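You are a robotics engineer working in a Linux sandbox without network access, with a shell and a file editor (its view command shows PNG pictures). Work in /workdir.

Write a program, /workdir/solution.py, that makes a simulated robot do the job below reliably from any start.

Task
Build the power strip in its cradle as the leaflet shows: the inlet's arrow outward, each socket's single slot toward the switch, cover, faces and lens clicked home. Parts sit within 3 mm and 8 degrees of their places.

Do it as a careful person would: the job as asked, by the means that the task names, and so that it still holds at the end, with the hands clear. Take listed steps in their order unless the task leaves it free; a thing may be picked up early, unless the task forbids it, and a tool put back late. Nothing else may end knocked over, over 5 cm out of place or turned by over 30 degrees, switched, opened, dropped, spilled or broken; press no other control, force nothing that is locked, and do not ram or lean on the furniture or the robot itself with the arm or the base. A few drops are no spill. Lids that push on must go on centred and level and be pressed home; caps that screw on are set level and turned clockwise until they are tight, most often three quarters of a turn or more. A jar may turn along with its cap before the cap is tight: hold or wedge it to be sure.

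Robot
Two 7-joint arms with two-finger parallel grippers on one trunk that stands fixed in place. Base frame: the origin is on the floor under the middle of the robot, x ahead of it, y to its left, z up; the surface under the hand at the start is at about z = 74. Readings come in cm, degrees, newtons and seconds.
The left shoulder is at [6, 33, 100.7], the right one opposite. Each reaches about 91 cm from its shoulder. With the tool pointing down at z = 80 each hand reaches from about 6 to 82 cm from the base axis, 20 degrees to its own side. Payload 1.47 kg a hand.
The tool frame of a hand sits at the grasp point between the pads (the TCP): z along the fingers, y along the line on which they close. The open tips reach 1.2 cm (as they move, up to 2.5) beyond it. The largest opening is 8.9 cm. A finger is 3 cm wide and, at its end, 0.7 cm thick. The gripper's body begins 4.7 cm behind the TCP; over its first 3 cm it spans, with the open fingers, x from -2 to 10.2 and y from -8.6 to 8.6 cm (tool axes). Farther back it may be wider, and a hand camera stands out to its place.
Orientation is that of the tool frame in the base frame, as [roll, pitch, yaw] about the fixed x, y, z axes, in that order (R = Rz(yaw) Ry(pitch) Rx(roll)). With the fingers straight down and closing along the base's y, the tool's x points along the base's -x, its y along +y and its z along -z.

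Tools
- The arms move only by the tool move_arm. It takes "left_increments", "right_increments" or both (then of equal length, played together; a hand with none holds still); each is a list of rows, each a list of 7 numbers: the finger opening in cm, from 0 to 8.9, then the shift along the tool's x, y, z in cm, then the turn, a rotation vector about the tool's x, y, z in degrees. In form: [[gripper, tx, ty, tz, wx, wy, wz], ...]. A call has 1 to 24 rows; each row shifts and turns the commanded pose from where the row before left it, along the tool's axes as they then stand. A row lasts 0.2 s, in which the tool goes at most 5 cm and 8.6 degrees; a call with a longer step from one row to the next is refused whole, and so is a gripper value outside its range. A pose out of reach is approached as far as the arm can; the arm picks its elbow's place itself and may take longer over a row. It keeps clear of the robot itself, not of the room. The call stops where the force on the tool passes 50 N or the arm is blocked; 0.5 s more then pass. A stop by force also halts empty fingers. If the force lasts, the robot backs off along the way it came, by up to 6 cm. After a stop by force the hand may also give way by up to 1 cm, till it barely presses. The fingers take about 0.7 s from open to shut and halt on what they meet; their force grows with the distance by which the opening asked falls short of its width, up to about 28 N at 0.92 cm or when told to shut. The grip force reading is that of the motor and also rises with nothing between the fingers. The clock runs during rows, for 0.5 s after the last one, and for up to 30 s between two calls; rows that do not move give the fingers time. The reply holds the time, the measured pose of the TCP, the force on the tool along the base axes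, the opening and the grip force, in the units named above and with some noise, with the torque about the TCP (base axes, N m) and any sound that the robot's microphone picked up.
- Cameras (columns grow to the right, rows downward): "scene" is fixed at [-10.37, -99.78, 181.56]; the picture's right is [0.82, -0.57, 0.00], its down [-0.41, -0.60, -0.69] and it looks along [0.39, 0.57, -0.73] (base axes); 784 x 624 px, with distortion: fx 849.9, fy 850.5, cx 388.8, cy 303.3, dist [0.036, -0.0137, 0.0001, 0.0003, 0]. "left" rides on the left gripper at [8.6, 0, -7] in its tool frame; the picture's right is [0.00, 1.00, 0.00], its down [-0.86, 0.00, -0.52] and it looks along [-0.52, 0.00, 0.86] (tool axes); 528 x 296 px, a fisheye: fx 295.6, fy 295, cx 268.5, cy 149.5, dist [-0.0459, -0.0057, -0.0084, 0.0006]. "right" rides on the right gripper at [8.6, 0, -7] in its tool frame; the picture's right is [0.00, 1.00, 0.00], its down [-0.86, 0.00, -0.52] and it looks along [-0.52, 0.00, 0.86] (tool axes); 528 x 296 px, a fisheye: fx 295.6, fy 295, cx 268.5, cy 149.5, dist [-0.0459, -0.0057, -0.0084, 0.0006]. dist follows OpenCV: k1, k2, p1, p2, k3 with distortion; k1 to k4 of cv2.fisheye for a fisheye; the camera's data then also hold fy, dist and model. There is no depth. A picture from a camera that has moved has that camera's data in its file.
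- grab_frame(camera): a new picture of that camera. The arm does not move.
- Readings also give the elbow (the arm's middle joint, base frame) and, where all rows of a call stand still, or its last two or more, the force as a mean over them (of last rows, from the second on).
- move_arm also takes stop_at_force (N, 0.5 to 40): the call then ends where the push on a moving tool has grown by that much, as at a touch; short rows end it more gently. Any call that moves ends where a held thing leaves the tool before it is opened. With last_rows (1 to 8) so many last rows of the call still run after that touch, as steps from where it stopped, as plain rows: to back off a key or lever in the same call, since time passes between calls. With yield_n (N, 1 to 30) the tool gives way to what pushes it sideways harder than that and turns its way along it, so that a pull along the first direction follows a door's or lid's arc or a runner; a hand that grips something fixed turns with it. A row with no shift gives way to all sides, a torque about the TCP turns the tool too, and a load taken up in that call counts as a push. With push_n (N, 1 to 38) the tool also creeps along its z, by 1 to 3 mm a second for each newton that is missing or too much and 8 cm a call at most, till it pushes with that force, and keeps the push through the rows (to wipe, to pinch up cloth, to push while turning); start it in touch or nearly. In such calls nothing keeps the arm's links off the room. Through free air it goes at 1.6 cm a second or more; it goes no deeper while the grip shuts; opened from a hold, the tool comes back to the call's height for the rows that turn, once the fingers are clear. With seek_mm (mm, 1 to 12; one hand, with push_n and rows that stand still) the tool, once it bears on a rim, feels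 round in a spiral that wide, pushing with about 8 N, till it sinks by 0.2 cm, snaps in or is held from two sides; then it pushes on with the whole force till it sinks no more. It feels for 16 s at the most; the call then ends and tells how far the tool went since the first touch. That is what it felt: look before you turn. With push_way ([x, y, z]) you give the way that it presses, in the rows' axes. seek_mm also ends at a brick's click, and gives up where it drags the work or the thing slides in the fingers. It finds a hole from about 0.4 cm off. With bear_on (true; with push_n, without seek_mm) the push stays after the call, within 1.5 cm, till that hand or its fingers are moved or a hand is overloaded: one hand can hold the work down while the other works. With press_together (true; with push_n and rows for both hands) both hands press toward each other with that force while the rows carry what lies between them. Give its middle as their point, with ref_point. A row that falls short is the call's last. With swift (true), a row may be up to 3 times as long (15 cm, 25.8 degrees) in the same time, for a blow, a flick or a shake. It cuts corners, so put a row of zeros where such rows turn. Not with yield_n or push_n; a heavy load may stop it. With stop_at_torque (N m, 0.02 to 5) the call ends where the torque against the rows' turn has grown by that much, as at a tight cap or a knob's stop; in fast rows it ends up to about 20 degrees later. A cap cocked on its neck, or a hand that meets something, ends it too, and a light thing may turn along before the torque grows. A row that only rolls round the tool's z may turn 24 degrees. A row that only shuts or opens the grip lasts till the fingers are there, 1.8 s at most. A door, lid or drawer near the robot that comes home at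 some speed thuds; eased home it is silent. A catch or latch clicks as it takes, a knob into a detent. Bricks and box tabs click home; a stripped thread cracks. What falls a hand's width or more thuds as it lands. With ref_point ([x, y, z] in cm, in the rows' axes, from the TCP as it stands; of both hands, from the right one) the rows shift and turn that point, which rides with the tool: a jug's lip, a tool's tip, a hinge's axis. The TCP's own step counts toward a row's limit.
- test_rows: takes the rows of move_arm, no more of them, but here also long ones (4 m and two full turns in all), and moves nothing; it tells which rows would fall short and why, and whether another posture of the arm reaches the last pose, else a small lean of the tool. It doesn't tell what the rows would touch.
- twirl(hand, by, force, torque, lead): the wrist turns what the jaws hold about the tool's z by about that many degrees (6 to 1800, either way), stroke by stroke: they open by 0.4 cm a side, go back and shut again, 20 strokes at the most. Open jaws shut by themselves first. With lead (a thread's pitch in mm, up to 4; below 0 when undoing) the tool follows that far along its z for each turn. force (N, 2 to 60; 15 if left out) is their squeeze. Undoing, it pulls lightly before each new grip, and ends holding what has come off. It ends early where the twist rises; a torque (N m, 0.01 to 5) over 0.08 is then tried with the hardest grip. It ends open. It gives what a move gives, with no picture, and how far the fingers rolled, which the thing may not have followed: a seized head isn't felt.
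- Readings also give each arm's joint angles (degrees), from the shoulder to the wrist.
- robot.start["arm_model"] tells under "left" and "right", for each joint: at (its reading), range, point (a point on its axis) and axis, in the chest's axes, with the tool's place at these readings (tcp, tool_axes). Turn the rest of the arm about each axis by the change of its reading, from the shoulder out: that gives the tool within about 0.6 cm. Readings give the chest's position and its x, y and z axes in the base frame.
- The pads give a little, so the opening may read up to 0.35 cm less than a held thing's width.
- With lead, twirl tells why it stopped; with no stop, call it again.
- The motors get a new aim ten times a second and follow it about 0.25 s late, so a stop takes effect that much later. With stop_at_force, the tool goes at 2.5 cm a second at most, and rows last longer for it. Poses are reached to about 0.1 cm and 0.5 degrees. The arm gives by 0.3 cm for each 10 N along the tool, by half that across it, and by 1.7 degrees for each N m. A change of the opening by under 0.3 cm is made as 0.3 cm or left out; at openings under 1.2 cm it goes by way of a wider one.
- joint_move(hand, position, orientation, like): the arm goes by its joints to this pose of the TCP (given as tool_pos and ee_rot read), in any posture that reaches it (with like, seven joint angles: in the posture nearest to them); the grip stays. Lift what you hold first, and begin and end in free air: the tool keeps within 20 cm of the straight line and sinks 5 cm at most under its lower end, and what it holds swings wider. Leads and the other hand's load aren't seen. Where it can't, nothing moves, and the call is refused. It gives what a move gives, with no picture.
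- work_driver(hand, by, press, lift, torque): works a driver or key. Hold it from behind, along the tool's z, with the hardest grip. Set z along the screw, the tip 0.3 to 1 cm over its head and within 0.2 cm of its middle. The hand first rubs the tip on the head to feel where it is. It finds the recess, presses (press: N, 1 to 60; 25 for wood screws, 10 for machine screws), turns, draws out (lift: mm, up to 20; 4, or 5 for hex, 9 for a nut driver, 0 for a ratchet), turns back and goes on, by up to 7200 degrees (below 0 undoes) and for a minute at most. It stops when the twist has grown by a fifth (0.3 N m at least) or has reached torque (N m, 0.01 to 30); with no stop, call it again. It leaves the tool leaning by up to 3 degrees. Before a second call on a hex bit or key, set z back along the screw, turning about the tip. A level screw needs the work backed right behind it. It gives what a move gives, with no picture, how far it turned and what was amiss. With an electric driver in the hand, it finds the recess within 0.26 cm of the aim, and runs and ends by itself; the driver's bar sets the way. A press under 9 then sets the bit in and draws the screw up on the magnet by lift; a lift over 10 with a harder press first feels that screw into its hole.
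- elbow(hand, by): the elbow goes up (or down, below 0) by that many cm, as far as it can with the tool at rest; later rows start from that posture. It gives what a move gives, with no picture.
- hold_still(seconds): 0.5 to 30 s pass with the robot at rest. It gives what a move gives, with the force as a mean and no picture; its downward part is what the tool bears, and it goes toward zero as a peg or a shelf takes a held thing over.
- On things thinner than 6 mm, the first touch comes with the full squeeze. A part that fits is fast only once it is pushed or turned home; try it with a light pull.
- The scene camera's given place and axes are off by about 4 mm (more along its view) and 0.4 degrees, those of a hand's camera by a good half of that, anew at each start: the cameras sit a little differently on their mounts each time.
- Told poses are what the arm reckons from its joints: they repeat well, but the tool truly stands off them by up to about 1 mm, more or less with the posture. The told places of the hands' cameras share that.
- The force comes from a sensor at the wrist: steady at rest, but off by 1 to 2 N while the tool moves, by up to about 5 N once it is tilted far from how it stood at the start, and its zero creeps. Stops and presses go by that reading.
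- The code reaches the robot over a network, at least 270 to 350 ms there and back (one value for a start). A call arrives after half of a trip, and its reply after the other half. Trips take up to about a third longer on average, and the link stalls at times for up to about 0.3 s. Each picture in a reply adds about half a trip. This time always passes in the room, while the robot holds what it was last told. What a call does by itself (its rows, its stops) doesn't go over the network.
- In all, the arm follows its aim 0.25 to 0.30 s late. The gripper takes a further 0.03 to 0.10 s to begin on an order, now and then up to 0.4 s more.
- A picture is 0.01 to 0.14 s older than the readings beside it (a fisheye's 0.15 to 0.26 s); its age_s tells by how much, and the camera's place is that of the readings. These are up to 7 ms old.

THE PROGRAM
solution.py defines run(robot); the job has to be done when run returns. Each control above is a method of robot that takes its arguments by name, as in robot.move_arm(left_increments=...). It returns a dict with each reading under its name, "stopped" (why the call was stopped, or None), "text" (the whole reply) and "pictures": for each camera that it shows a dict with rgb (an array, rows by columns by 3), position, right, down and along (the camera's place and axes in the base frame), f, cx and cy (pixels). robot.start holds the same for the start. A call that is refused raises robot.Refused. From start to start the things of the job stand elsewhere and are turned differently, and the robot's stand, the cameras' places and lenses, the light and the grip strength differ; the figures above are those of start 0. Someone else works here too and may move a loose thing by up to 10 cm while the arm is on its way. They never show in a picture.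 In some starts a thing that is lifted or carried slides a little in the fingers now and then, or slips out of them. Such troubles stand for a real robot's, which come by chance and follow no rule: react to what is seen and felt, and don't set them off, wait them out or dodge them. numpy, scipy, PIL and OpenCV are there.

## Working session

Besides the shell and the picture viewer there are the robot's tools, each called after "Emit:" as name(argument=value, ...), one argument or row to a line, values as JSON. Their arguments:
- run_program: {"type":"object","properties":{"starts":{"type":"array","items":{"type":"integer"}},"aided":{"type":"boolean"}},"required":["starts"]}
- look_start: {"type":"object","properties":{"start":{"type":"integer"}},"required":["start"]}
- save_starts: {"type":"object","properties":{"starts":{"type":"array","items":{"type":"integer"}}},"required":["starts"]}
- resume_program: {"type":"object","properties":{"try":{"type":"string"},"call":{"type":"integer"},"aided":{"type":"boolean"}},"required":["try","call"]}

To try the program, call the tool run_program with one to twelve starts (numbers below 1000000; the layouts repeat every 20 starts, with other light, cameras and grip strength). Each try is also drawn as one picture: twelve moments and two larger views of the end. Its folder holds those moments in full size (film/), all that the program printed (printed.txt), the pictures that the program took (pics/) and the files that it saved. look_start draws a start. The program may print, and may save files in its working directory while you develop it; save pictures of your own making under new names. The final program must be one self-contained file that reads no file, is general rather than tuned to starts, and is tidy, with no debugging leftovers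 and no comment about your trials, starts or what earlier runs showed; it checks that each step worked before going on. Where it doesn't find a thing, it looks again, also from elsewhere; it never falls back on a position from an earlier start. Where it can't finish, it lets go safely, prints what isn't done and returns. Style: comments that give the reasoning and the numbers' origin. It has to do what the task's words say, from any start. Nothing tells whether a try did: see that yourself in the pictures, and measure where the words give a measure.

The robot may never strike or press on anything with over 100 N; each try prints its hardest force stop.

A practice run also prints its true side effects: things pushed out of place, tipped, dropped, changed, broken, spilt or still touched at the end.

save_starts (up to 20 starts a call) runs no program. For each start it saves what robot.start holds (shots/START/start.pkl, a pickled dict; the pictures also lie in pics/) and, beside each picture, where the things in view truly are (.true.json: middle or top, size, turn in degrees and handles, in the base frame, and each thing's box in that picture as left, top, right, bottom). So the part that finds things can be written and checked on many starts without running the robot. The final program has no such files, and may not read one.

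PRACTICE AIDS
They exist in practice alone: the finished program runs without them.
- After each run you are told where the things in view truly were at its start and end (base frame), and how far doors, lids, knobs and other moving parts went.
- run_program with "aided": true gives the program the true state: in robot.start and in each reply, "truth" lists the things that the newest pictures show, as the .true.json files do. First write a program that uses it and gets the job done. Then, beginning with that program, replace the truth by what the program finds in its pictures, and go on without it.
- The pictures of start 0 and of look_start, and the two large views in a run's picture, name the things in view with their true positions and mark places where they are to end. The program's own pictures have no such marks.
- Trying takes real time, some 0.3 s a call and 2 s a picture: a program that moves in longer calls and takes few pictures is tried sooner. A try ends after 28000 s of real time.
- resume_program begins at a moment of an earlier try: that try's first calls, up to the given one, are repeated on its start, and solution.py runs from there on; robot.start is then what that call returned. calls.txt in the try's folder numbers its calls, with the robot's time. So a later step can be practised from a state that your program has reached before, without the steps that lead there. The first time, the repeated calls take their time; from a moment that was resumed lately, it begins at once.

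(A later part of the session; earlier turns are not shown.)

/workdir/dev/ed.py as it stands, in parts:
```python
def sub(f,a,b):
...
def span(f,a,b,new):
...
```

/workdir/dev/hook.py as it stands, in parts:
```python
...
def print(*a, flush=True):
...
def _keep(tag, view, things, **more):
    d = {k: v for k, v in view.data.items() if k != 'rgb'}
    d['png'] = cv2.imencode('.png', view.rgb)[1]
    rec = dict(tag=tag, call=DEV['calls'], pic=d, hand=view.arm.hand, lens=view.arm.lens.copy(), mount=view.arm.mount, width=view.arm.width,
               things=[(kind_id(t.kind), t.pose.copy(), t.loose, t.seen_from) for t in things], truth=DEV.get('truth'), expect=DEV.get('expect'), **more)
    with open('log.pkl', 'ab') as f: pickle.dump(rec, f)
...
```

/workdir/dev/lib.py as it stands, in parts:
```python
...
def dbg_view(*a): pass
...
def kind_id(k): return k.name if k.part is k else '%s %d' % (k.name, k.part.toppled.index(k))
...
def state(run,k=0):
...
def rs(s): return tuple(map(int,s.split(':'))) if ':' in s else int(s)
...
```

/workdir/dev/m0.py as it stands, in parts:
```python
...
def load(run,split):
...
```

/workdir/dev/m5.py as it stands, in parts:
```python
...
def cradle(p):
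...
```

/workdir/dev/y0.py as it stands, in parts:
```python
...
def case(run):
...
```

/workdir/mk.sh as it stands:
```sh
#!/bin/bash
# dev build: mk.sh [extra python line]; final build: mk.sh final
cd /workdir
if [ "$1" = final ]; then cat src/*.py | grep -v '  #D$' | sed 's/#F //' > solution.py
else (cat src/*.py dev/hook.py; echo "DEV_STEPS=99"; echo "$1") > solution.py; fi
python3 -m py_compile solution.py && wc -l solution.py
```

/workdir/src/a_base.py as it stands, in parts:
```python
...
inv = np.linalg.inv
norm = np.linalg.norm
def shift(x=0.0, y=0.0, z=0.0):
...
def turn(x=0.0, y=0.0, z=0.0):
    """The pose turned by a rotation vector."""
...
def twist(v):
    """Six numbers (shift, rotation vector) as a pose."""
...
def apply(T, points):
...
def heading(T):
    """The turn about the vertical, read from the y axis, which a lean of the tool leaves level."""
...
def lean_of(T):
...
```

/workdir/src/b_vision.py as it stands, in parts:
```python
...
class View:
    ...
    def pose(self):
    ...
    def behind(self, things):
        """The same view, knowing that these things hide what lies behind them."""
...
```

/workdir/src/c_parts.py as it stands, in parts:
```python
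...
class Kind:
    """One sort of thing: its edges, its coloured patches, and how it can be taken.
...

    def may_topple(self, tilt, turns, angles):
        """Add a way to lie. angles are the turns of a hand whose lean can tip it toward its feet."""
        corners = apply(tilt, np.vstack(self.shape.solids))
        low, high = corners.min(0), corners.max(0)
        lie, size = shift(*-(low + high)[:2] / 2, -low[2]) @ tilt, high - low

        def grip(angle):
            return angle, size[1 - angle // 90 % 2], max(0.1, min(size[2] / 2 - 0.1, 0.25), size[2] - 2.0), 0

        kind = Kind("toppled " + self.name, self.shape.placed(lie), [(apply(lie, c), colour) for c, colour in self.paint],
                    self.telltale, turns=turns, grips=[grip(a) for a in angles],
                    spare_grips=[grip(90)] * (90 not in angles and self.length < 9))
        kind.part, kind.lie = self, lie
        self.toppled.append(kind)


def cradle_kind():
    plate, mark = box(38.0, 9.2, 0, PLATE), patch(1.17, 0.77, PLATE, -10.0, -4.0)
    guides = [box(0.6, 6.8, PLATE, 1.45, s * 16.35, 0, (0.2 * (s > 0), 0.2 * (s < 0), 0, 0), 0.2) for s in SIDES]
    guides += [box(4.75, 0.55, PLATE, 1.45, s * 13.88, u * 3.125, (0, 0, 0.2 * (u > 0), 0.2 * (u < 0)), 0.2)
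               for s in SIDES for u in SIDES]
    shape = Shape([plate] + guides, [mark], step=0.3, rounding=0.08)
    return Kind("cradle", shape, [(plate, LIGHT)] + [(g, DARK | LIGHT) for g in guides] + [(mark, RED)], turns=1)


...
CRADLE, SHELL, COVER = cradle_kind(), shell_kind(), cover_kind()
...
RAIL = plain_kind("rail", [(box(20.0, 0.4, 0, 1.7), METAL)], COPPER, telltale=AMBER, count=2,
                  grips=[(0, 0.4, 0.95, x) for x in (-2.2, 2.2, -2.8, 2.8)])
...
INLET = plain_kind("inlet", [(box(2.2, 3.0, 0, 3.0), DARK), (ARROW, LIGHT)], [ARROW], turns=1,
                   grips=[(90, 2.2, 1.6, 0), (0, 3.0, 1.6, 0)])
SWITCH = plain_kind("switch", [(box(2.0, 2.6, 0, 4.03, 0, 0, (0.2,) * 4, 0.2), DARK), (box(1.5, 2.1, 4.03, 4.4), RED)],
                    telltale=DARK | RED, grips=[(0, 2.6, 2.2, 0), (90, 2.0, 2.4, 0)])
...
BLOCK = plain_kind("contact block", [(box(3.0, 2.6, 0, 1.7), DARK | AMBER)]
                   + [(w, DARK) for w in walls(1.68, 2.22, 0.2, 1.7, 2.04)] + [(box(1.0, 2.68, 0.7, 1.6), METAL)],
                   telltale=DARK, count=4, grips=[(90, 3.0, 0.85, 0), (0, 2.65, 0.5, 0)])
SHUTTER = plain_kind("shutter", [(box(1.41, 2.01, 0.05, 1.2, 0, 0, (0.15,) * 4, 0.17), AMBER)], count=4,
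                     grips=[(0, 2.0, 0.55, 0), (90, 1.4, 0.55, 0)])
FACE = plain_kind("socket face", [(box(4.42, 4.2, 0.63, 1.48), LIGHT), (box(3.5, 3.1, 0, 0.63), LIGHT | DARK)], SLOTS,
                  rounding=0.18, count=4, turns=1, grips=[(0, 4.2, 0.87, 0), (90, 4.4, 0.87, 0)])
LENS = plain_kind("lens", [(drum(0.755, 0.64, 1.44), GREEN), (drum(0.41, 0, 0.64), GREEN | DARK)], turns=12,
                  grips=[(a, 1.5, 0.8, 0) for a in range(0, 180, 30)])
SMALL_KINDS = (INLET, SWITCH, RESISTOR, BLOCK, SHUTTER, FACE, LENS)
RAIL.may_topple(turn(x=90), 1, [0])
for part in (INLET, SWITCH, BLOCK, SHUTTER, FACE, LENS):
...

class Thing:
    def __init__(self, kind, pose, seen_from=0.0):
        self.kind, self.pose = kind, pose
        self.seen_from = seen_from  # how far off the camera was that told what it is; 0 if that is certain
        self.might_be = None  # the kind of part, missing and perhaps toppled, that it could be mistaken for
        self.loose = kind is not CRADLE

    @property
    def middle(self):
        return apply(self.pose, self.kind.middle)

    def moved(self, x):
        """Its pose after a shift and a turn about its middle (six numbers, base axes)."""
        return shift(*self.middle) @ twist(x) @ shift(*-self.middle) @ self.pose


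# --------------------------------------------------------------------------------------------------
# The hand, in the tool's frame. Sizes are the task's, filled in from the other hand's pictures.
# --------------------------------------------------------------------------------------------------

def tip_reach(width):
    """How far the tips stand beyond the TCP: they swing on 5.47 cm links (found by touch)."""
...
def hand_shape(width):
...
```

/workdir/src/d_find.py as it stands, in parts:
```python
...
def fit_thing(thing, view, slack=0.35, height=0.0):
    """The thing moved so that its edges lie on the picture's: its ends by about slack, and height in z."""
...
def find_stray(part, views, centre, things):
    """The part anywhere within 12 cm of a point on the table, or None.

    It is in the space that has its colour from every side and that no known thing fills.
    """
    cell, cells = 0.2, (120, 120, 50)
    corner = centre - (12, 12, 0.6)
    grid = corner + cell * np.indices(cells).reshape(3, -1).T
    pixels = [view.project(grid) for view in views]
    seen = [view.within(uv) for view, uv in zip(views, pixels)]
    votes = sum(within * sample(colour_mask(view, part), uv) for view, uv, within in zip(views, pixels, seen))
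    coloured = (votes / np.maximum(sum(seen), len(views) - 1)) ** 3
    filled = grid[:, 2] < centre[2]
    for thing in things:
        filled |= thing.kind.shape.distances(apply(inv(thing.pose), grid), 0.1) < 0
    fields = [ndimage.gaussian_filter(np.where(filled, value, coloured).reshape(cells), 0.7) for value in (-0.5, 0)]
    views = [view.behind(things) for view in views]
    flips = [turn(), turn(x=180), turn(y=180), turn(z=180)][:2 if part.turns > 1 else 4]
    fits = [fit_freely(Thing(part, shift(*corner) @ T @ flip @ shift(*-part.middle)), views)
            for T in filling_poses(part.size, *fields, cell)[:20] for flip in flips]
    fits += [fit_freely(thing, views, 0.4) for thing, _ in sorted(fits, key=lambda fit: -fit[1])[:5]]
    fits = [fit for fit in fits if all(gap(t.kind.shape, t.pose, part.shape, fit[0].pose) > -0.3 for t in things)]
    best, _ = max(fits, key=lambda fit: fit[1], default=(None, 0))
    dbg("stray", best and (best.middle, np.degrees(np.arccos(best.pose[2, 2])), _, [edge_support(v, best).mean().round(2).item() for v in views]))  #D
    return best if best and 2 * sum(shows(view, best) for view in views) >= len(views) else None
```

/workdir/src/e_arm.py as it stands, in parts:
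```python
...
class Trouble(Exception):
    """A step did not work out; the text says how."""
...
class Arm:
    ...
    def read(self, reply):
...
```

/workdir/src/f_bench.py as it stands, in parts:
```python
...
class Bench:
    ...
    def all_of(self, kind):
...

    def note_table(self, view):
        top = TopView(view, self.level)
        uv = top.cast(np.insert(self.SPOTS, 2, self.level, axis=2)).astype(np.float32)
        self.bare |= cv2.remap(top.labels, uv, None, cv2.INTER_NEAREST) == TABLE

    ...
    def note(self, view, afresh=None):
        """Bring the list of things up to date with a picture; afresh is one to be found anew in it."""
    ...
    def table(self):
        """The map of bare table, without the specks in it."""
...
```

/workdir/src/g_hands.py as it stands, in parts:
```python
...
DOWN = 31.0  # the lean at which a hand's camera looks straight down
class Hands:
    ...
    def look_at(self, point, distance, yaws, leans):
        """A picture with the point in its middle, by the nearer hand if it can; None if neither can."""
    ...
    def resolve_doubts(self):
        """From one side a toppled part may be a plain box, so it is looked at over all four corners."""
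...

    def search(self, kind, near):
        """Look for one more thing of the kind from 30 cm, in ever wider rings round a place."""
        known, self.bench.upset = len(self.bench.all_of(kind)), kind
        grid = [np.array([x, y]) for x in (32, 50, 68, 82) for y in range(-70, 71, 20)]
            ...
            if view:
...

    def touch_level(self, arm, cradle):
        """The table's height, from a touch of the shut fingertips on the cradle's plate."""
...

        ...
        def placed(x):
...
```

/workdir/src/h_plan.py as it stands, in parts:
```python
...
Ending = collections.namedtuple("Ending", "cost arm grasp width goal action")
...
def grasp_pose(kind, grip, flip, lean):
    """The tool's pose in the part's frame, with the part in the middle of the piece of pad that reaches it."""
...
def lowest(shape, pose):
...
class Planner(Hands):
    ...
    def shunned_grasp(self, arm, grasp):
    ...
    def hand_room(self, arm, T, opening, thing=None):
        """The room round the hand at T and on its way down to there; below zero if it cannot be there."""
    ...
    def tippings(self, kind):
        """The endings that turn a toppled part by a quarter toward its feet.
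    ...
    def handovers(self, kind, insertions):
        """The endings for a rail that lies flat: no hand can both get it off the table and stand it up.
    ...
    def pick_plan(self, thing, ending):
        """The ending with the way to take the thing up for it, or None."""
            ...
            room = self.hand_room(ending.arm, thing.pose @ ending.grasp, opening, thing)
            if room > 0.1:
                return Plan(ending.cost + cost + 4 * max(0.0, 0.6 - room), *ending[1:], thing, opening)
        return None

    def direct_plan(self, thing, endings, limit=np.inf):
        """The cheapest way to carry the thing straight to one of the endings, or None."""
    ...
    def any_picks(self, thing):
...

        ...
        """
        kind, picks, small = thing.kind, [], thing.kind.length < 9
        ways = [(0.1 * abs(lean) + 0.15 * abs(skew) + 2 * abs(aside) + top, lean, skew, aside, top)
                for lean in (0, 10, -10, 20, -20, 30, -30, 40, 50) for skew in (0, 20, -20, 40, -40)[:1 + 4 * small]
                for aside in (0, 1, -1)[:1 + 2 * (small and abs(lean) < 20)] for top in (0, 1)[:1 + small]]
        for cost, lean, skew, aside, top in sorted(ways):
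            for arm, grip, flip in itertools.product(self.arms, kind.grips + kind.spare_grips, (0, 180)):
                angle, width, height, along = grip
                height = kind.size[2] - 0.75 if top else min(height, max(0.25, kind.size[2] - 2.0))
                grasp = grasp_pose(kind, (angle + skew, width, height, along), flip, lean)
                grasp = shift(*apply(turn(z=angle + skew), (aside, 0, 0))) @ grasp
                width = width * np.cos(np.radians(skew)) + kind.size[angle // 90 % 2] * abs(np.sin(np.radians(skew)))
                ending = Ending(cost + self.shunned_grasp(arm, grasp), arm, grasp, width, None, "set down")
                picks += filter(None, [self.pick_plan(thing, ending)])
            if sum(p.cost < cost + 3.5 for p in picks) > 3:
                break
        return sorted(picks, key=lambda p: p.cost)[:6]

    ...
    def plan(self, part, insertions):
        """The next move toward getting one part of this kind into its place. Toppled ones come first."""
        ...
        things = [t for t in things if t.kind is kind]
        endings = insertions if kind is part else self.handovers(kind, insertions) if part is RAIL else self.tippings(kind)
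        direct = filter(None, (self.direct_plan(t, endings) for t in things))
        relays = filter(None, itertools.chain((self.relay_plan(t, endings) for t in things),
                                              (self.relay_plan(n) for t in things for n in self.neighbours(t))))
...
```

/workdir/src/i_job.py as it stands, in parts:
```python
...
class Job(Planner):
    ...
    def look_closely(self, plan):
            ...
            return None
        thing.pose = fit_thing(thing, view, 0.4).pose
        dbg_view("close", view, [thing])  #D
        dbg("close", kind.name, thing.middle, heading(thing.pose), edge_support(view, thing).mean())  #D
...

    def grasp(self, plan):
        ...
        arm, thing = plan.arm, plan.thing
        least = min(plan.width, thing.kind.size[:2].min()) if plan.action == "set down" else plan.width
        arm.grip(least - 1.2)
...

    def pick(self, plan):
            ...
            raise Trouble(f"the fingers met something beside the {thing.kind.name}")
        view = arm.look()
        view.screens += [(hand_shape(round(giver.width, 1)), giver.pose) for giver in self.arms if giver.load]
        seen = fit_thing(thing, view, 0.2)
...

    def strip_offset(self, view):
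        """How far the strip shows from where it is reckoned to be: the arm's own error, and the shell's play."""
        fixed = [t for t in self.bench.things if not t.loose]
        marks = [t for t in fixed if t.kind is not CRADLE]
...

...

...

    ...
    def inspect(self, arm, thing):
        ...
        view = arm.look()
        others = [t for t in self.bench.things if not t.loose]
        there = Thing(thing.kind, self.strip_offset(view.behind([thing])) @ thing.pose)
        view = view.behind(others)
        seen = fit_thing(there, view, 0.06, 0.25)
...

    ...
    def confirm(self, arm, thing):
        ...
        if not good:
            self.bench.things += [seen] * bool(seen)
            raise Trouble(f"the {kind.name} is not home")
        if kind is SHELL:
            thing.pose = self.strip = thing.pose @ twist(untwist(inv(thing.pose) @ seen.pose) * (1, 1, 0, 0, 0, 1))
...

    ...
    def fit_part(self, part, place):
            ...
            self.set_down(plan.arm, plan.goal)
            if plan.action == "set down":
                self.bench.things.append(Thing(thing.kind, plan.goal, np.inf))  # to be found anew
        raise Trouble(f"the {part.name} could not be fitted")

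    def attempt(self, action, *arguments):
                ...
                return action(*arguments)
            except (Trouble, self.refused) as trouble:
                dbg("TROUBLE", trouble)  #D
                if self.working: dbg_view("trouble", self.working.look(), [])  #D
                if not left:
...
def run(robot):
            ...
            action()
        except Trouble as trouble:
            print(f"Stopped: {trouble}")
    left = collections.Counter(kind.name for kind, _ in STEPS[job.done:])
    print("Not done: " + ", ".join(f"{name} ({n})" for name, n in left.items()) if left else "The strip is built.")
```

```bash
cd /workdir && cat dev/ed.py dev/y0.py dev/y2.py && sed -n 1,80p dev/lib.py && cat dev/p3.py
```

```text
def sub(f,a,b):
    f='/workdir/'+(f if '/' in f else 'src/'+f); s=open(f).read(); assert s.count(a)==1,(f,a,s.count(a)); open(f,'w').write(s.replace(a,b))
def span(f,a,b,new):
    f='/workdir/'+(f if '/' in f else 'src/'+f); s=open(f).read(); i=s.index(a); j=s.index(b,i) if b else len(s); open(f,'w').write(s[:i]+new+s[j:])
# prototype: unexplained edges lifted into space
exec(open('/workdir/dev/lib.py').read())
def case(run):
    R=[r for r in records(run) if r['tag']=='stray']; things=things_of(R[0]); views=[view_of(r) for r in R]; part=KINDS[R[0]['kind']]
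    tr=[u for r in R for u in r['truth'] or [] if NAMES.get(u['name'],LENS if 'lens' in u['name'] else None) is part and all(norm(np.array(u['centre'])-t.middle)>1 for t in things if t.kind.part is part)]
    return part,views,things,R[0]['where'],tr[:1]
def new_edges(view,things):
    edges=cv2.Canny(np.clip(view.image,0,255).astype(np.uint8),20,35,L2gradient=True)
    for t in things:
        for uv in seen_edges(view.behind(u for u in things if u is not t),t.kind.shape,inv(view.pose)@t.pose)[2]:
            cv2.circle(edges,np.rint(uv).astype(int).tolist(),2,0,-1)
    return edges
if __name__=='__main__':
    ims=[]
    for s in (0,1,2,5,7,10):
        part,views,things,where,tr=case((23,s)); print(s,part.name,tr and (tr[0]['centre'],tr[0]['tilt']))
        v=views[2]; ims.append(np.hstack([v.rgb,np.dstack([new_edges(v,things)]*3)]))
    sheet(ims,2)
__name__='x'; exec(open('/workdir/dev/y0.py').read())
MSG=[]
def dbg(*a): MSG.append(a)
def one(run):
    part,views,things,where,tr=case(run); t0=time.process_time()
    t=find_stray(part,views,np.array([*where[:2],74.02]),things)
    msg='%s %s truth %s %.0fs %s %s\n'%(run,part.name,tr and (tr[0]['centre'],tr[0]['tilt']),time.process_time()-t0,bool(t),str(MSG[-1][1]).replace('np.float64','').replace('array',''))
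    ims=[]
    for v in views[1:5:2]*bool(t):
        c=np.clip(v.project(t.middle),[70,70],[458,226]).astype(int)*3; ims.append(draw(v.behind(things),[t],3,.6,False)[c[1]-200:c[1]+200,c[0]-200:c[0]+200])
    return msg,ims
import multiprocessing as mp
__name__='__main__'; one.__module__='__main__'
cv2.setNumThreads(1); ims=[]
with mp.Pool(2) as p:
    for m,i in p.imap(one,[rs(s) for s in sys.argv[1:]]): print(re.sub(r'(\.\d\d)\d+',r'\1',m) if (re:=__import__('re')) else m,end='',flush=True); ims+=i
sheet(ims,4)
import pickle,json,sys,glob,time
for f in sorted(glob.glob('/workdir/src/*.py')): exec(compile(open(f).read(),f,'exec'))
np.set_printoptions(precision=2,suppress=True,linewidth=200)
NAMES={'lower shell':SHELL,'strip cover':COVER,'contact rail':RAIL,'mains inlet':INLET,'rocker switch':SWITCH,'sleeved resistor':RESISTOR,'contact block':BLOCK,'safety shutter':SHUTTER,'socket face':FACE}
class FakeArm:
    def __init__(s,st,h):
        s.lens=np.zeros(6); s.width=8.9; p=st['pictures'][h]
        T=shift(*st[h+'_tool_pos']); T[:3,:3]=Rotation.from_euler('xyz',st[h+'_ee_rot'],degrees=True).as_matrix()
        C=shift(*p['position']); C[:3,:3]=Rotation.from_matrix(np.array([p['right'],p['down'],p['along']]).T).as_matrix()
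        s.mount=inv(T)@C
def draw(v,things,scale=2,gam=.8,label=True):
    im=cv2.resize((255*(v.rgb/255.)**gam).astype(np.uint8),None,fx=scale,fy=scale,interpolation=cv2.INTER_CUBIC)
    for t in things:
        idx,_,uv,n=seen_edges(v,t.kind.shape,inv(v.pose)@t.pose)
        for u in uv: cv2.circle(im,tuple(int(round(a*16)) for a in (u+.5)*scale-.5),8,(255,0,255),-1,cv2.LINE_AA,4)
        if label and len(uv): cv2.putText(im,t.kind.name.split()[-1][:5],tuple(int(a) for a in uv.min(0)*scale),0,.45,(255,255,0),1)
    return im
def sheet(ims,cols,fn='/tmp/a.png'):
    ims=list(ims)+[ims[0]*0]*(-len(ims)%cols)
    cv2.imwrite(fn,np.vstack([np.hstack(ims[i:i+cols]) for i in range(0,len(ims),cols)])[...,::-1])
PAL=np.zeros((65,3),np.uint8); PAL[[1,2,4,8,16,32,64]]=[(40,80,160),(220,220,220),(60,60,60),(255,0,0),(230,180,0),(0,220,0),(160,0,160)]
def dbg(*a): print(*[round(float(x), 2) if isinstance(x, (float, np.floating)) else x for x in a])
def dbg_view(*a): pass
def dbg_terms(*a): pass
def dbg_things(*a): pass
def dbg_state(*a): pass
def kind_id(k): return k.name if k.part is k else '%s %d' % (k.name, k.part.toppled.index(k))
KINDS={kind_id(k): k for p in list(globals().values()) if isinstance(p, Kind) for k in [p] + p.toppled}
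class A0: pass
def records(run):
    d=glob.glob('/workdir/runs/%03d_*'%run)[0]; out=[]
    with open(d+'/log.pkl','rb') as f:
        while True:
            try: out.append(pickle.load(f))
            except EOFError: return out
def view_of(r,arm=None):
    if arm is None: arm=A0(); arm.lens=r['lens']
    arm.mount=r['mount']; arm.width=r['width']; arm.hand=r['hand']
    return View({**r['pic'],'rgb':cv2.imdecode(r['pic']['png'],1)},arm)
def things_of(r):
    out=[]
    for n,p,l,sf in r['things']: t=Thing(KINDS[n],p,sf); t.loose=l; out.append(t)
    return out
class _U(pickle.Unpickler):
    def persistent_load(s,i):
        if i in ('robot','refused'): return None
        if i[:4]=='cls:': return globals()[i[4:]]
        return KINDS[i[5:]]
def rundir(run): return glob.glob('/workdir/runs/%03d_*'%run if isinstance(run,int) else '/workdir/runs/%03d_start%d'%run)[0]
def state(run,k=0):
    fs=sorted(glob.glob(rundir(run)+'/state*.pkl')); j=Job.__new__(Job); j.__dict__.update(_U(open(fs[k],'rb')).load()); j.bench.upset=None; j.trims={}; j.tried=[]; [setattr(t,'might_be',None) for t in j.bench.things]; return j
def records(run):
    out=[]
    with open(rundir(run)+'/log.pkl','rb') as f:
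        while True:
            try: out.append(pickle.load(f))
            except EOFError: return out
def dbg_find(*a): pass
def rs(s): return tuple(map(int,s.split(':'))) if ':' in s else int(s)
def dbg_tries(*a): pass
# plan and route every loose thing of recorded layouts; with a seed, each is first moved by up to 10 cm
exec(open('/workdir/dev/lib.py').read())
import multiprocessing as mp
def dbg(*a): pass
def go(j,arm,T):
    if j.working not in (None,arm): j.working.aim=j.waiting_pose(j.working)
    j.working=arm; s=j.raised(arm,arm.aim); p=j.route(arm,s,j.raised(arm,T)); arm.aim=T
    if p is None: raise Trouble('no way %s %s %.0f -> %s %.0f'%(arm.hand,s[:3,3].round(),heading(s),T[:3,3].round(),heading(T)))
def one(a):
    run,seed=a; j=state(run); rng=np.random.default_rng(seed); out=[]; t0=time.process_time()
    j.bench.things=[t for t in j.bench.things if j.bench.room_to_stands(t.kind.shape,t.pose)>-.5]
    for n,(part,place) in enumerate(STEPS):
        L=j.bench.loose(part)
        if not L: out.append('missing '+part.name); j.bench.things.append(Thing(part,j.strip@place)); j.bench.things[-1].loose=False; continue
        if seed and part is not RAIL:
            t=L[rng.integers(len(L))]
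            for _ in range(30):
                P=t.moved([*apply(turn(z=rng.uniform(0,360)),(rng.uniform(3,10),0,0)),0,0,rng.uniform(-180,180)*(part.length<9)])
                if j.bench.clear_for(part,P,t): t.pose=P; break
        try:
            ins=j.insertions(part,j.strip@place)
            for _ in range(3):
                at=[t.middle[:2].round() for t in j.bench.loose(part)]
                p=j.plan(part,ins); arm=p.arm; arm.load=None; arm.opening=p.opening; go(j,arm,p.thing.pose@p.grasp)
                j.bench.things.remove(p.thing); arm.load=p.thing,inv(p.grasp); arm.width=p.width; go(j,arm,p.goal@p.grasp); arm.load=None
                if p.action=='insert': break
                if p.cost>2.9: out.append('(%s %s cost %.0f)'%(part.name,p.thing.middle[:2].round(),p.cost))
                j.bench.things.append(Thing(part,p.goal))
        except Trouble as e: out.append('FAIL %s %s %s'%(part.name,e,at))
        for a in j.arms: a.load=None
        t=Thing(part,j.strip@place); t.loose=False; j.bench.things.append(t)
    return '%s %d %.0fs %s'%(run,seed,time.process_time()-t0,out)
if __name__=='__main__':
    cv2.setNumThreads(1)
    runs=[rs(s) for s in sys.argv[2:]]
    with mp.Pool(2) as p:
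        for s in p.imap(one,[(r,int(k)) for k in sys.argv[1].split(',') for r in runs]): print(s,flush=True)
```

```bash
cd /workdir && cp -r src /tmp/src_before_rescue && cp -r src dev/src_r23b && cat > /tmp/e1.py <<'EOF'
exec(open('/workdir/dev/ed.py').read())
span('c_parts.py', "    def may_topple(self", "def cradle_kind", '''    def lying(self, tilt, turns, angles):
        """The kind that it is when tilted so. angles are the turns of a hand that is to take it."""
        corners = apply(tilt, np.vstack(self.shape.solids))
        low, high = corners.min(0), corners.max(0)
        lie, size = shift(*-(low + high)[:2] / 2, -low[2]) @ tilt, high - low

        def grip(angle):
            return angle, size[1 - angle // 90 % 2], max(0.1, min(size[2] / 2 - 0.1, 0.25), size[2] - 2.0), 0

        paint = [(apply(lie, corners), colour) for corners, colour in self.paint]
        kind = Kind("toppled " + self.name, self.shape.placed(lie), paint, self.telltale, turns=turns,
                    grips=[grip(a) for a in angles], spare_grips=[grip(90)] * (90 not in angles and self.length < 9))
        kind.part, kind.lie = self, lie
        return kind

    @property
    def stray(self):
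        """Whether it lies in none of the ways in which it can on a bare table."""
        return self is not self.part and self not in self.part.toppled


''')
span('c_parts.py', "RAIL.may_topple", "class Thing", '''# A toppled part is taken from the sides from which a lean of the hand can tip it toward its feet.
RAIL.toppled = [RAIL.lying(turn(x=90), 1, [0])]
for part in (INLET, SWITCH, BLOCK, SHUTTER, FACE, LENS):
    part.toppled = [part.lying(turn(y=-90) @ turn(z=side), 1, [0]) for side in range(0, 360 // part.turns, 90)]
    part.toppled.append(part.lying(turn(x=180), part.turns, range(0, 360, 90)))


''')
sub('c_parts.py', '''        return shift(*self.middle) @ twist(x) @ shift(*-self.middle) @ self.pose
''', '''        return shift(*self.middle) @ twist(x) @ shift(*-self.middle) @ self.pose

    def as_stray(self):
        """A tilted part as a level thing of a kind of its own, with y under the part's most level axis."""
        x, y, _ = min(self.pose[:3, :3].T, key=lambda axis: abs(axis[2]))
        kind = self.kind.lying(turn(z=np.degrees(np.arctan2(x, y))) @ self.pose, 1, [0])
        return Thing(kind, self.pose @ inv(kind.lie))
''')
sub('d_find.py', "return best if best and 2 *", "return best.as_stray() if best and 2 *")
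span('g_hands.py', "    def search(self", "    def touch_level", '''    def look_on_table(self, kind, spot):
        view = self.look_at(np.append(spot, self.bench.level), 30 + 8 * (kind.length > 9),
                            (180, 150, 210, 120, 240, 60, 300), (DOWN, 0, 55))
        if view:
            self.bench.note(view)
            self.resolve_doubts()

    def look_on_things(self, part, spot):
        """For a small part that has fallen on the strip or leans on something: from above and from all round."""
        point = np.append(spot, self.bench.level)
        views = [self.look_at(point + (0, 0, 2), 26, [yaw], (DOWN, 15)) for yaw in (180, 90)]
        views += [self.look_at(point + (0, 0, 2), 20, [yaw], (5, 20)) for yaw in (45, 135, 225, 315)]
        views = list(filter(None, views))
        if len(views) > 2:
            self.bench.things += filter(None, [find_stray(part, views, point, self.bench.things)])
        for v in views: dbg_view("stray", v, self.bench.things[-1:])  #D

    def search(self, kind, near):
        """Look for one more thing of the kind: round a place, then in ever wider rings, then along the strip."""
        known, self.bench.upset, near = len(self.bench.all_of(kind)), kind, near[:2]
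        grid = [np.array([x, y]) for x in (32, 50, 68, 82) for y in range(-70, 71, 20)]
        along = [apply(cradle.pose, (x, 0, 0))[:2] for cradle in self.bench.all_of(CRADLE) for x in (-9, 9)]
        looks = ([(self.look_on_table, near + step) for step in ((0, 0), (-8, 0), (8, 0))] + [(self.look_on_things, near)]
                 + [(self.look_on_table, spot) for spot in sorted(grid, key=lambda spot: norm(spot - near))]
                 + [(self.look_on_things, spot) for spot in along])
        for look, spot in looks:
            if look == self.look_on_table or kind.length < 9:
                look(kind, spot)
            if len(self.bench.all_of(kind)) > known:
                return
        raise Trouble(f"no {kind.name} was found")

''')
span('h_plan.py', "        kind, picks, small = thing.kind", "            if sum(p.cost < cost", '''        kind, picks, small = thing.kind, [], thing.kind.length < 9
        depths = (2.0, 1.3, 0.75, 0.5) if kind.stray else (2.0, 0.75)[:1 + small]  # of the tips, under its top
        ways = [(0.1 * abs(lean) + 0.15 * abs(skew) + 2 * abs(aside) + 1.2 / depth - 0.6, lean, skew, aside, depth)
                for lean in (0, 10, -10, 20, -20, 30, -30, 40, 50) for skew in (0, 20, -20, 40, -40)[:1 + 4 * small]
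                for aside in (0, 1, -1)[:1 + 2 * (small and abs(lean) < 20)] for depth in depths]
        for cost, lean, skew, aside, depth in sorted(ways):
            for arm, grip, flip in itertools.product(self.arms, kind.grips + kind.spare_grips, (0, 180)):
                angle, width, height, along = grip
                height = min(max(0.25, kind.size[2] - depth), height if depth == depths[0] else np.inf)
                grasp = grasp_pose(kind, (angle + skew, width, height, along), flip, lean)
                grasp = shift(*apply(turn(z=angle + skew), (aside, 0, 0))) @ grasp
                width = width * np.cos(np.radians(skew)) + kind.size[angle // 90 % 2] * abs(np.sin(np.radians(skew)))
                edgewise = kind.stray and angle and np.abs(kind.lie[0, :3]).max() < 0.9  # the pads would meet edges
                ending = Ending(cost + 3 * edgewise + self.shunned_grasp(arm, grasp), arm, grasp, width, None, "set down")
                picks += filter(None, [self.pick_plan(thing, ending)])
''')
sub('h_plan.py', '''            if room > 0.1:
''', '''            if room > 0.1 and thing.kind.stray:  # as the fingers shut they reach deeper, and must catch nothing else
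                room = min(room, self.hand_room(ending.arm, thing.pose @ ending.grasp, ending.width, thing))
            if room > 0.1:
''')
span('h_plan.py', "        endings = insertions if kind is part", "        relays = filter", '''        if kind.stray:
            endings = None
        elif kind is part:
            endings = insertions
        else:
            endings = self.handovers(kind, insertions) if part is RAIL else self.tippings(kind)
        direct = filter(None, (self.direct_plan(t, endings or []) for t in things))
''')
sub('i_job.py', "        thing.pose = fit_thing(thing, view, 0.4).pose\n", "        view = view.behind(self.bench.fixed())\n        thing.pose = fit_thing(thing, view, 0.4).pose\n")
sub('i_job.py', "        view = arm.look()\n        view.screens +=", "        view = arm.look().behind(self.bench.fixed())\n        view.screens +=")
sub('i_job.py', "fixed = [t for t in self.bench.things if not t.loose]", "fixed = self.bench.fixed()")
sub('i_job.py', "        others = [t for t in self.bench.things if not t.loose]\n", "")
sub('i_job.py', "view = view.behind(others)", "view = view.behind(self.bench.fixed())")
sub('f_bench.py', "    def note_table(", '''    def fixed(self):
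        """The cradle and what has been built into it."""
        return [t for t in self.things if not t.loose]

    def note_table(''')
sub('i_job.py', "thing.kind.size[:2].min()) if plan.action", "thing.kind.part.size.min()) if plan.action")
sub('i_job.py', '''            if plan.action == "set down":
''', '''            if plan.action == "set down" and not thing.kind.stray:
''')
sub('i_job.py', '''            self.bench.things += [seen] * bool(seen)
''', '''            self.bench.things += [seen] * bool(seen)
            self.last_seen[kind] = thing.middle
''')
sub('dev/hook.py', "def kind_id(k): return k.name if k.part is k else", "def kind_id(k): return k.name if k.part is k else k.part.name if k.stray else")
sub('dev/hook.py', "things=[(kind_id(t.kind), t.pose.copy(),", "things=[(kind_id(t.kind), t.pose @ (t.kind.lie if t.kind.stray else np.eye(4)),")
sub('dev/lib.py', "def kind_id(k): return k.name if k.part is k else", "def kind_id(k): return k.name if k.part is k else k.part.name if k.stray else")
EOF
python3 /tmp/e1.py && ./mk.sh && cat > dev/y3.py <<'EOF'
__name__='x'; exec(open('/workdir/dev/y0.py').read())
def dbg(*a): pass
import os
def one(run):
    part,views,things,where,tr=case(run); fn='/tmp/stray_%d_%d.pkl'%run
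    if not os.path.exists(fn):
        t=find_stray(part,views,np.array([*where[:2],74.02]),things); pickle.dump(t.pose@t.kind.lie,open(fn,'wb'))
    t=Thing(part,pickle.load(open(fn,'rb'))).as_stray()
    j=state(run,-1); j.bench.things.append(t); t0=time.process_time()
    msg='%s %s %s tilt %s level %s size %s\n'%(run,part.name,apply(inv(j.strip),t.middle),tr and tr[0]['tilt'],t.pose[2,2].round(3),t.kind.size)
    try:
        p=j.plan(part,[]); msg+='   %s cost %.1f lean %.0f yaw %.0f w %.2f open %.2f depth %.2f %.0fs'%(p.arm.hand,p.cost,lean_of(p.grasp),heading(p.grasp),p.width,p.opening,t.kind.size[2]-lowest(hand_shape(round(p.width,1)),p.grasp),time.process_time()-t0)
    except Trouble as e: msg+='   %s %.0fs'%(e,time.process_time()-t0)
    return msg
import multiprocessing as mp
__name__='__main__'; one.__module__='__main__'
cv2.setNumThreads(1)
with mp.Pool(2) as p:
    for m in p.imap(one,[rs(s) for s in sys.argv[1:]]): print(m,flush=True)
EOF
ls runs/023_*/log.pkl; OMP_NUM_THREADS=1 timeout 560 python3 dev/y3.py 23:0 23:1 23:2 23:3 23:4 23:5 23:7 23:10 23:11
```

```text
2236 solution.py
runs/023_start0/log.pkl
runs/023_start1/log.pkl
runs/023_start10/log.pkl
runs/023_start11/log.pkl
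runs/023_start2/log.pkl
runs/023_start3/log.pkl
runs/023_start4/log.pkl
runs/023_start5/log.pkl
runs/023_start7/log.pkl
(23, 0) socket face [2.43 6.56 0.29] tilt 168 level 1.0 size [4.28 4.46 2.22]
   right cost 1.0 lean -0 yaw 180 w 4.46 open 6.26 depth 0.74 0s
(23, 1) contact block [ 4.87 -0.05  2.05] tilt 100 level 1.0 size [2.48 3.4  3.29]
   right cost 1.1 lean -0 yaw 90 w 2.48 open 4.28 depth 1.30 0s
(23, 2) socket face [8.23 1.26 5.01] tilt [] level 1.0 size [4.21 4.42 1.56]
   right cost 1.2 lean -0 yaw 90 w 4.21 open 6.01 depth 1.31 0s
(23, 3) contact block [12.61  0.1   2.45] tilt 110 level 1.0 size [3.97 3.14 4.26]
   right cost 0.0 lean -0 yaw -0 w 3.14 open 4.94 depth 2.00 0s
(23, 4) contact block [10.48 -0.18  2.09] tilt 90 level 1.0 size [2.05 3.   2.68]
   right cost 2.2 lean -0 yaw 180 w 3.00 open 4.80 depth 1.30 0s
(23, 5) switch [-11.94   1.24   3.16] tilt 17 level 1.0 size [3.02 2.62 4.73]
   right cost 1.5 lean -0 yaw -0 w 2.62 open 4.42 depth 2.00 0s
(23, 7) contact block [10.02  4.28  1.  ] tilt 0 level 1.0 size [2.7  3.01 2.11]
   right cost 2.5 lean -0 yaw -0 w 3.01 open 4.81 depth 0.75 0s
(23, 10) inlet [-12.48   0.26   2.12] tilt 83 level 1.0 size [3.28 3.15 2.78]
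   left cost 1.1 lean -0 yaw 90 w 3.28 open 5.08 depth 2.00 0s
(23, 11) switch [-18.94   6.06   0.57] tilt 90 level 1.0 size [2.07 4.43 2.71]
   right cost 0.9 lean -0 yaw 180 w 4.43 open 6.23 depth 2.00 0s
```

```bash
cd /workdir && cat > /tmp/e2.py <<'EOF'
exec(open('/workdir/dev/ed.py').read())
sub('h_plan.py', '''        depths = (2.0, 1.3, 0.75, 0.5) if kind.stray else (2.0, 0.75)[:1 + small]  # of the tips, under its top
        ways = [(0.1 * abs(lean) + 0.15 * abs(skew) + 2 * abs(aside) + 1.2 / depth - 0.6, lean, skew, aside, depth)
''', '''        # How far the tips go below its top, and what that costs. A stray's top may be a mere corner.
        depths = {2.0: 0, 1.3: 0.6, 0.8: 2.5, 0.5: 4} if kind.stray else {2.0: 0, 0.75: 1} if small else {2.0: 0}
        ways = [(0.1 * abs(lean) + 0.15 * abs(skew) + 2 * abs(aside) + depths[depth], lean, skew, aside, depth)
''')
sub('h_plan.py', "height if depth == depths[0] else np.inf", "height if depth == 2.0 else np.inf")
sub('i_job.py', '''            except (Trouble, self.refused) as trouble:
                dbg("TROUBLE", trouble)  #D
''', '''            except (Trouble, self.refused, ValueError) as trouble:  # the last: a fit that had nothing to work on
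                dbg("TROUBLE", trouble, traceback.format_exc() if isinstance(trouble, ValueError) else "")  #D
''')
sub('i_job.py', '''        except Trouble as trouble:
            print(f"Stopped: {trouble}")
''', '''        except Exception as trouble:  # whatever it was, the hands still let go and get clear
            dbg(traceback.format_exc())  #D
            print(f"Stopped: {trouble}")
''')
EOF
python3 /tmp/e2.py && OMP_NUM_THREADS=1 timeout 560 python3 dev/y3.py 23:0 23:1 23:4 23:7 && ./mk.sh 'DEV_DROP=lambda rng,step,seed: int(rng.integers(0,3)) if step>=(3,4,5,6,8,10,12,15,17,19,10,15)[seed%12] and step!=14 else None'; df -h /workdir | tail -1; du -sh runs
```

```text
(23, 0) socket face [2.43 6.56 0.29] tilt 168 level 1.0 size [4.28 4.46 2.22]
   right cost 1.4 lean -0 yaw 180 w 4.46 open 6.26 depth 1.97 0s
(23, 1) contact block [ 4.87 -0.05  2.05] tilt 100 level 1.0 size [2.48 3.4  3.29]
   right cost 1.4 lean -0 yaw 90 w 2.48 open 4.28 depth 1.30 0s
(23, 4) contact block [10.48 -0.18  2.09] tilt 90 level 1.0 size [2.05 3.   2.68]
   right cost 2.4 lean -0 yaw 180 w 3.00 open 4.80 depth 1.30 0s
(23, 7) contact block [10.02  4.28  1.  ] tilt 0 level 1.0 size [2.7  3.01 2.11]
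   right cost 3.4 lean -10 yaw -0 w 3.01 open 4.81 depth 1.30 1s
2238 solution.py
/dev/vda        252G  3.4G   78G   5% /
1.8G	runs
```

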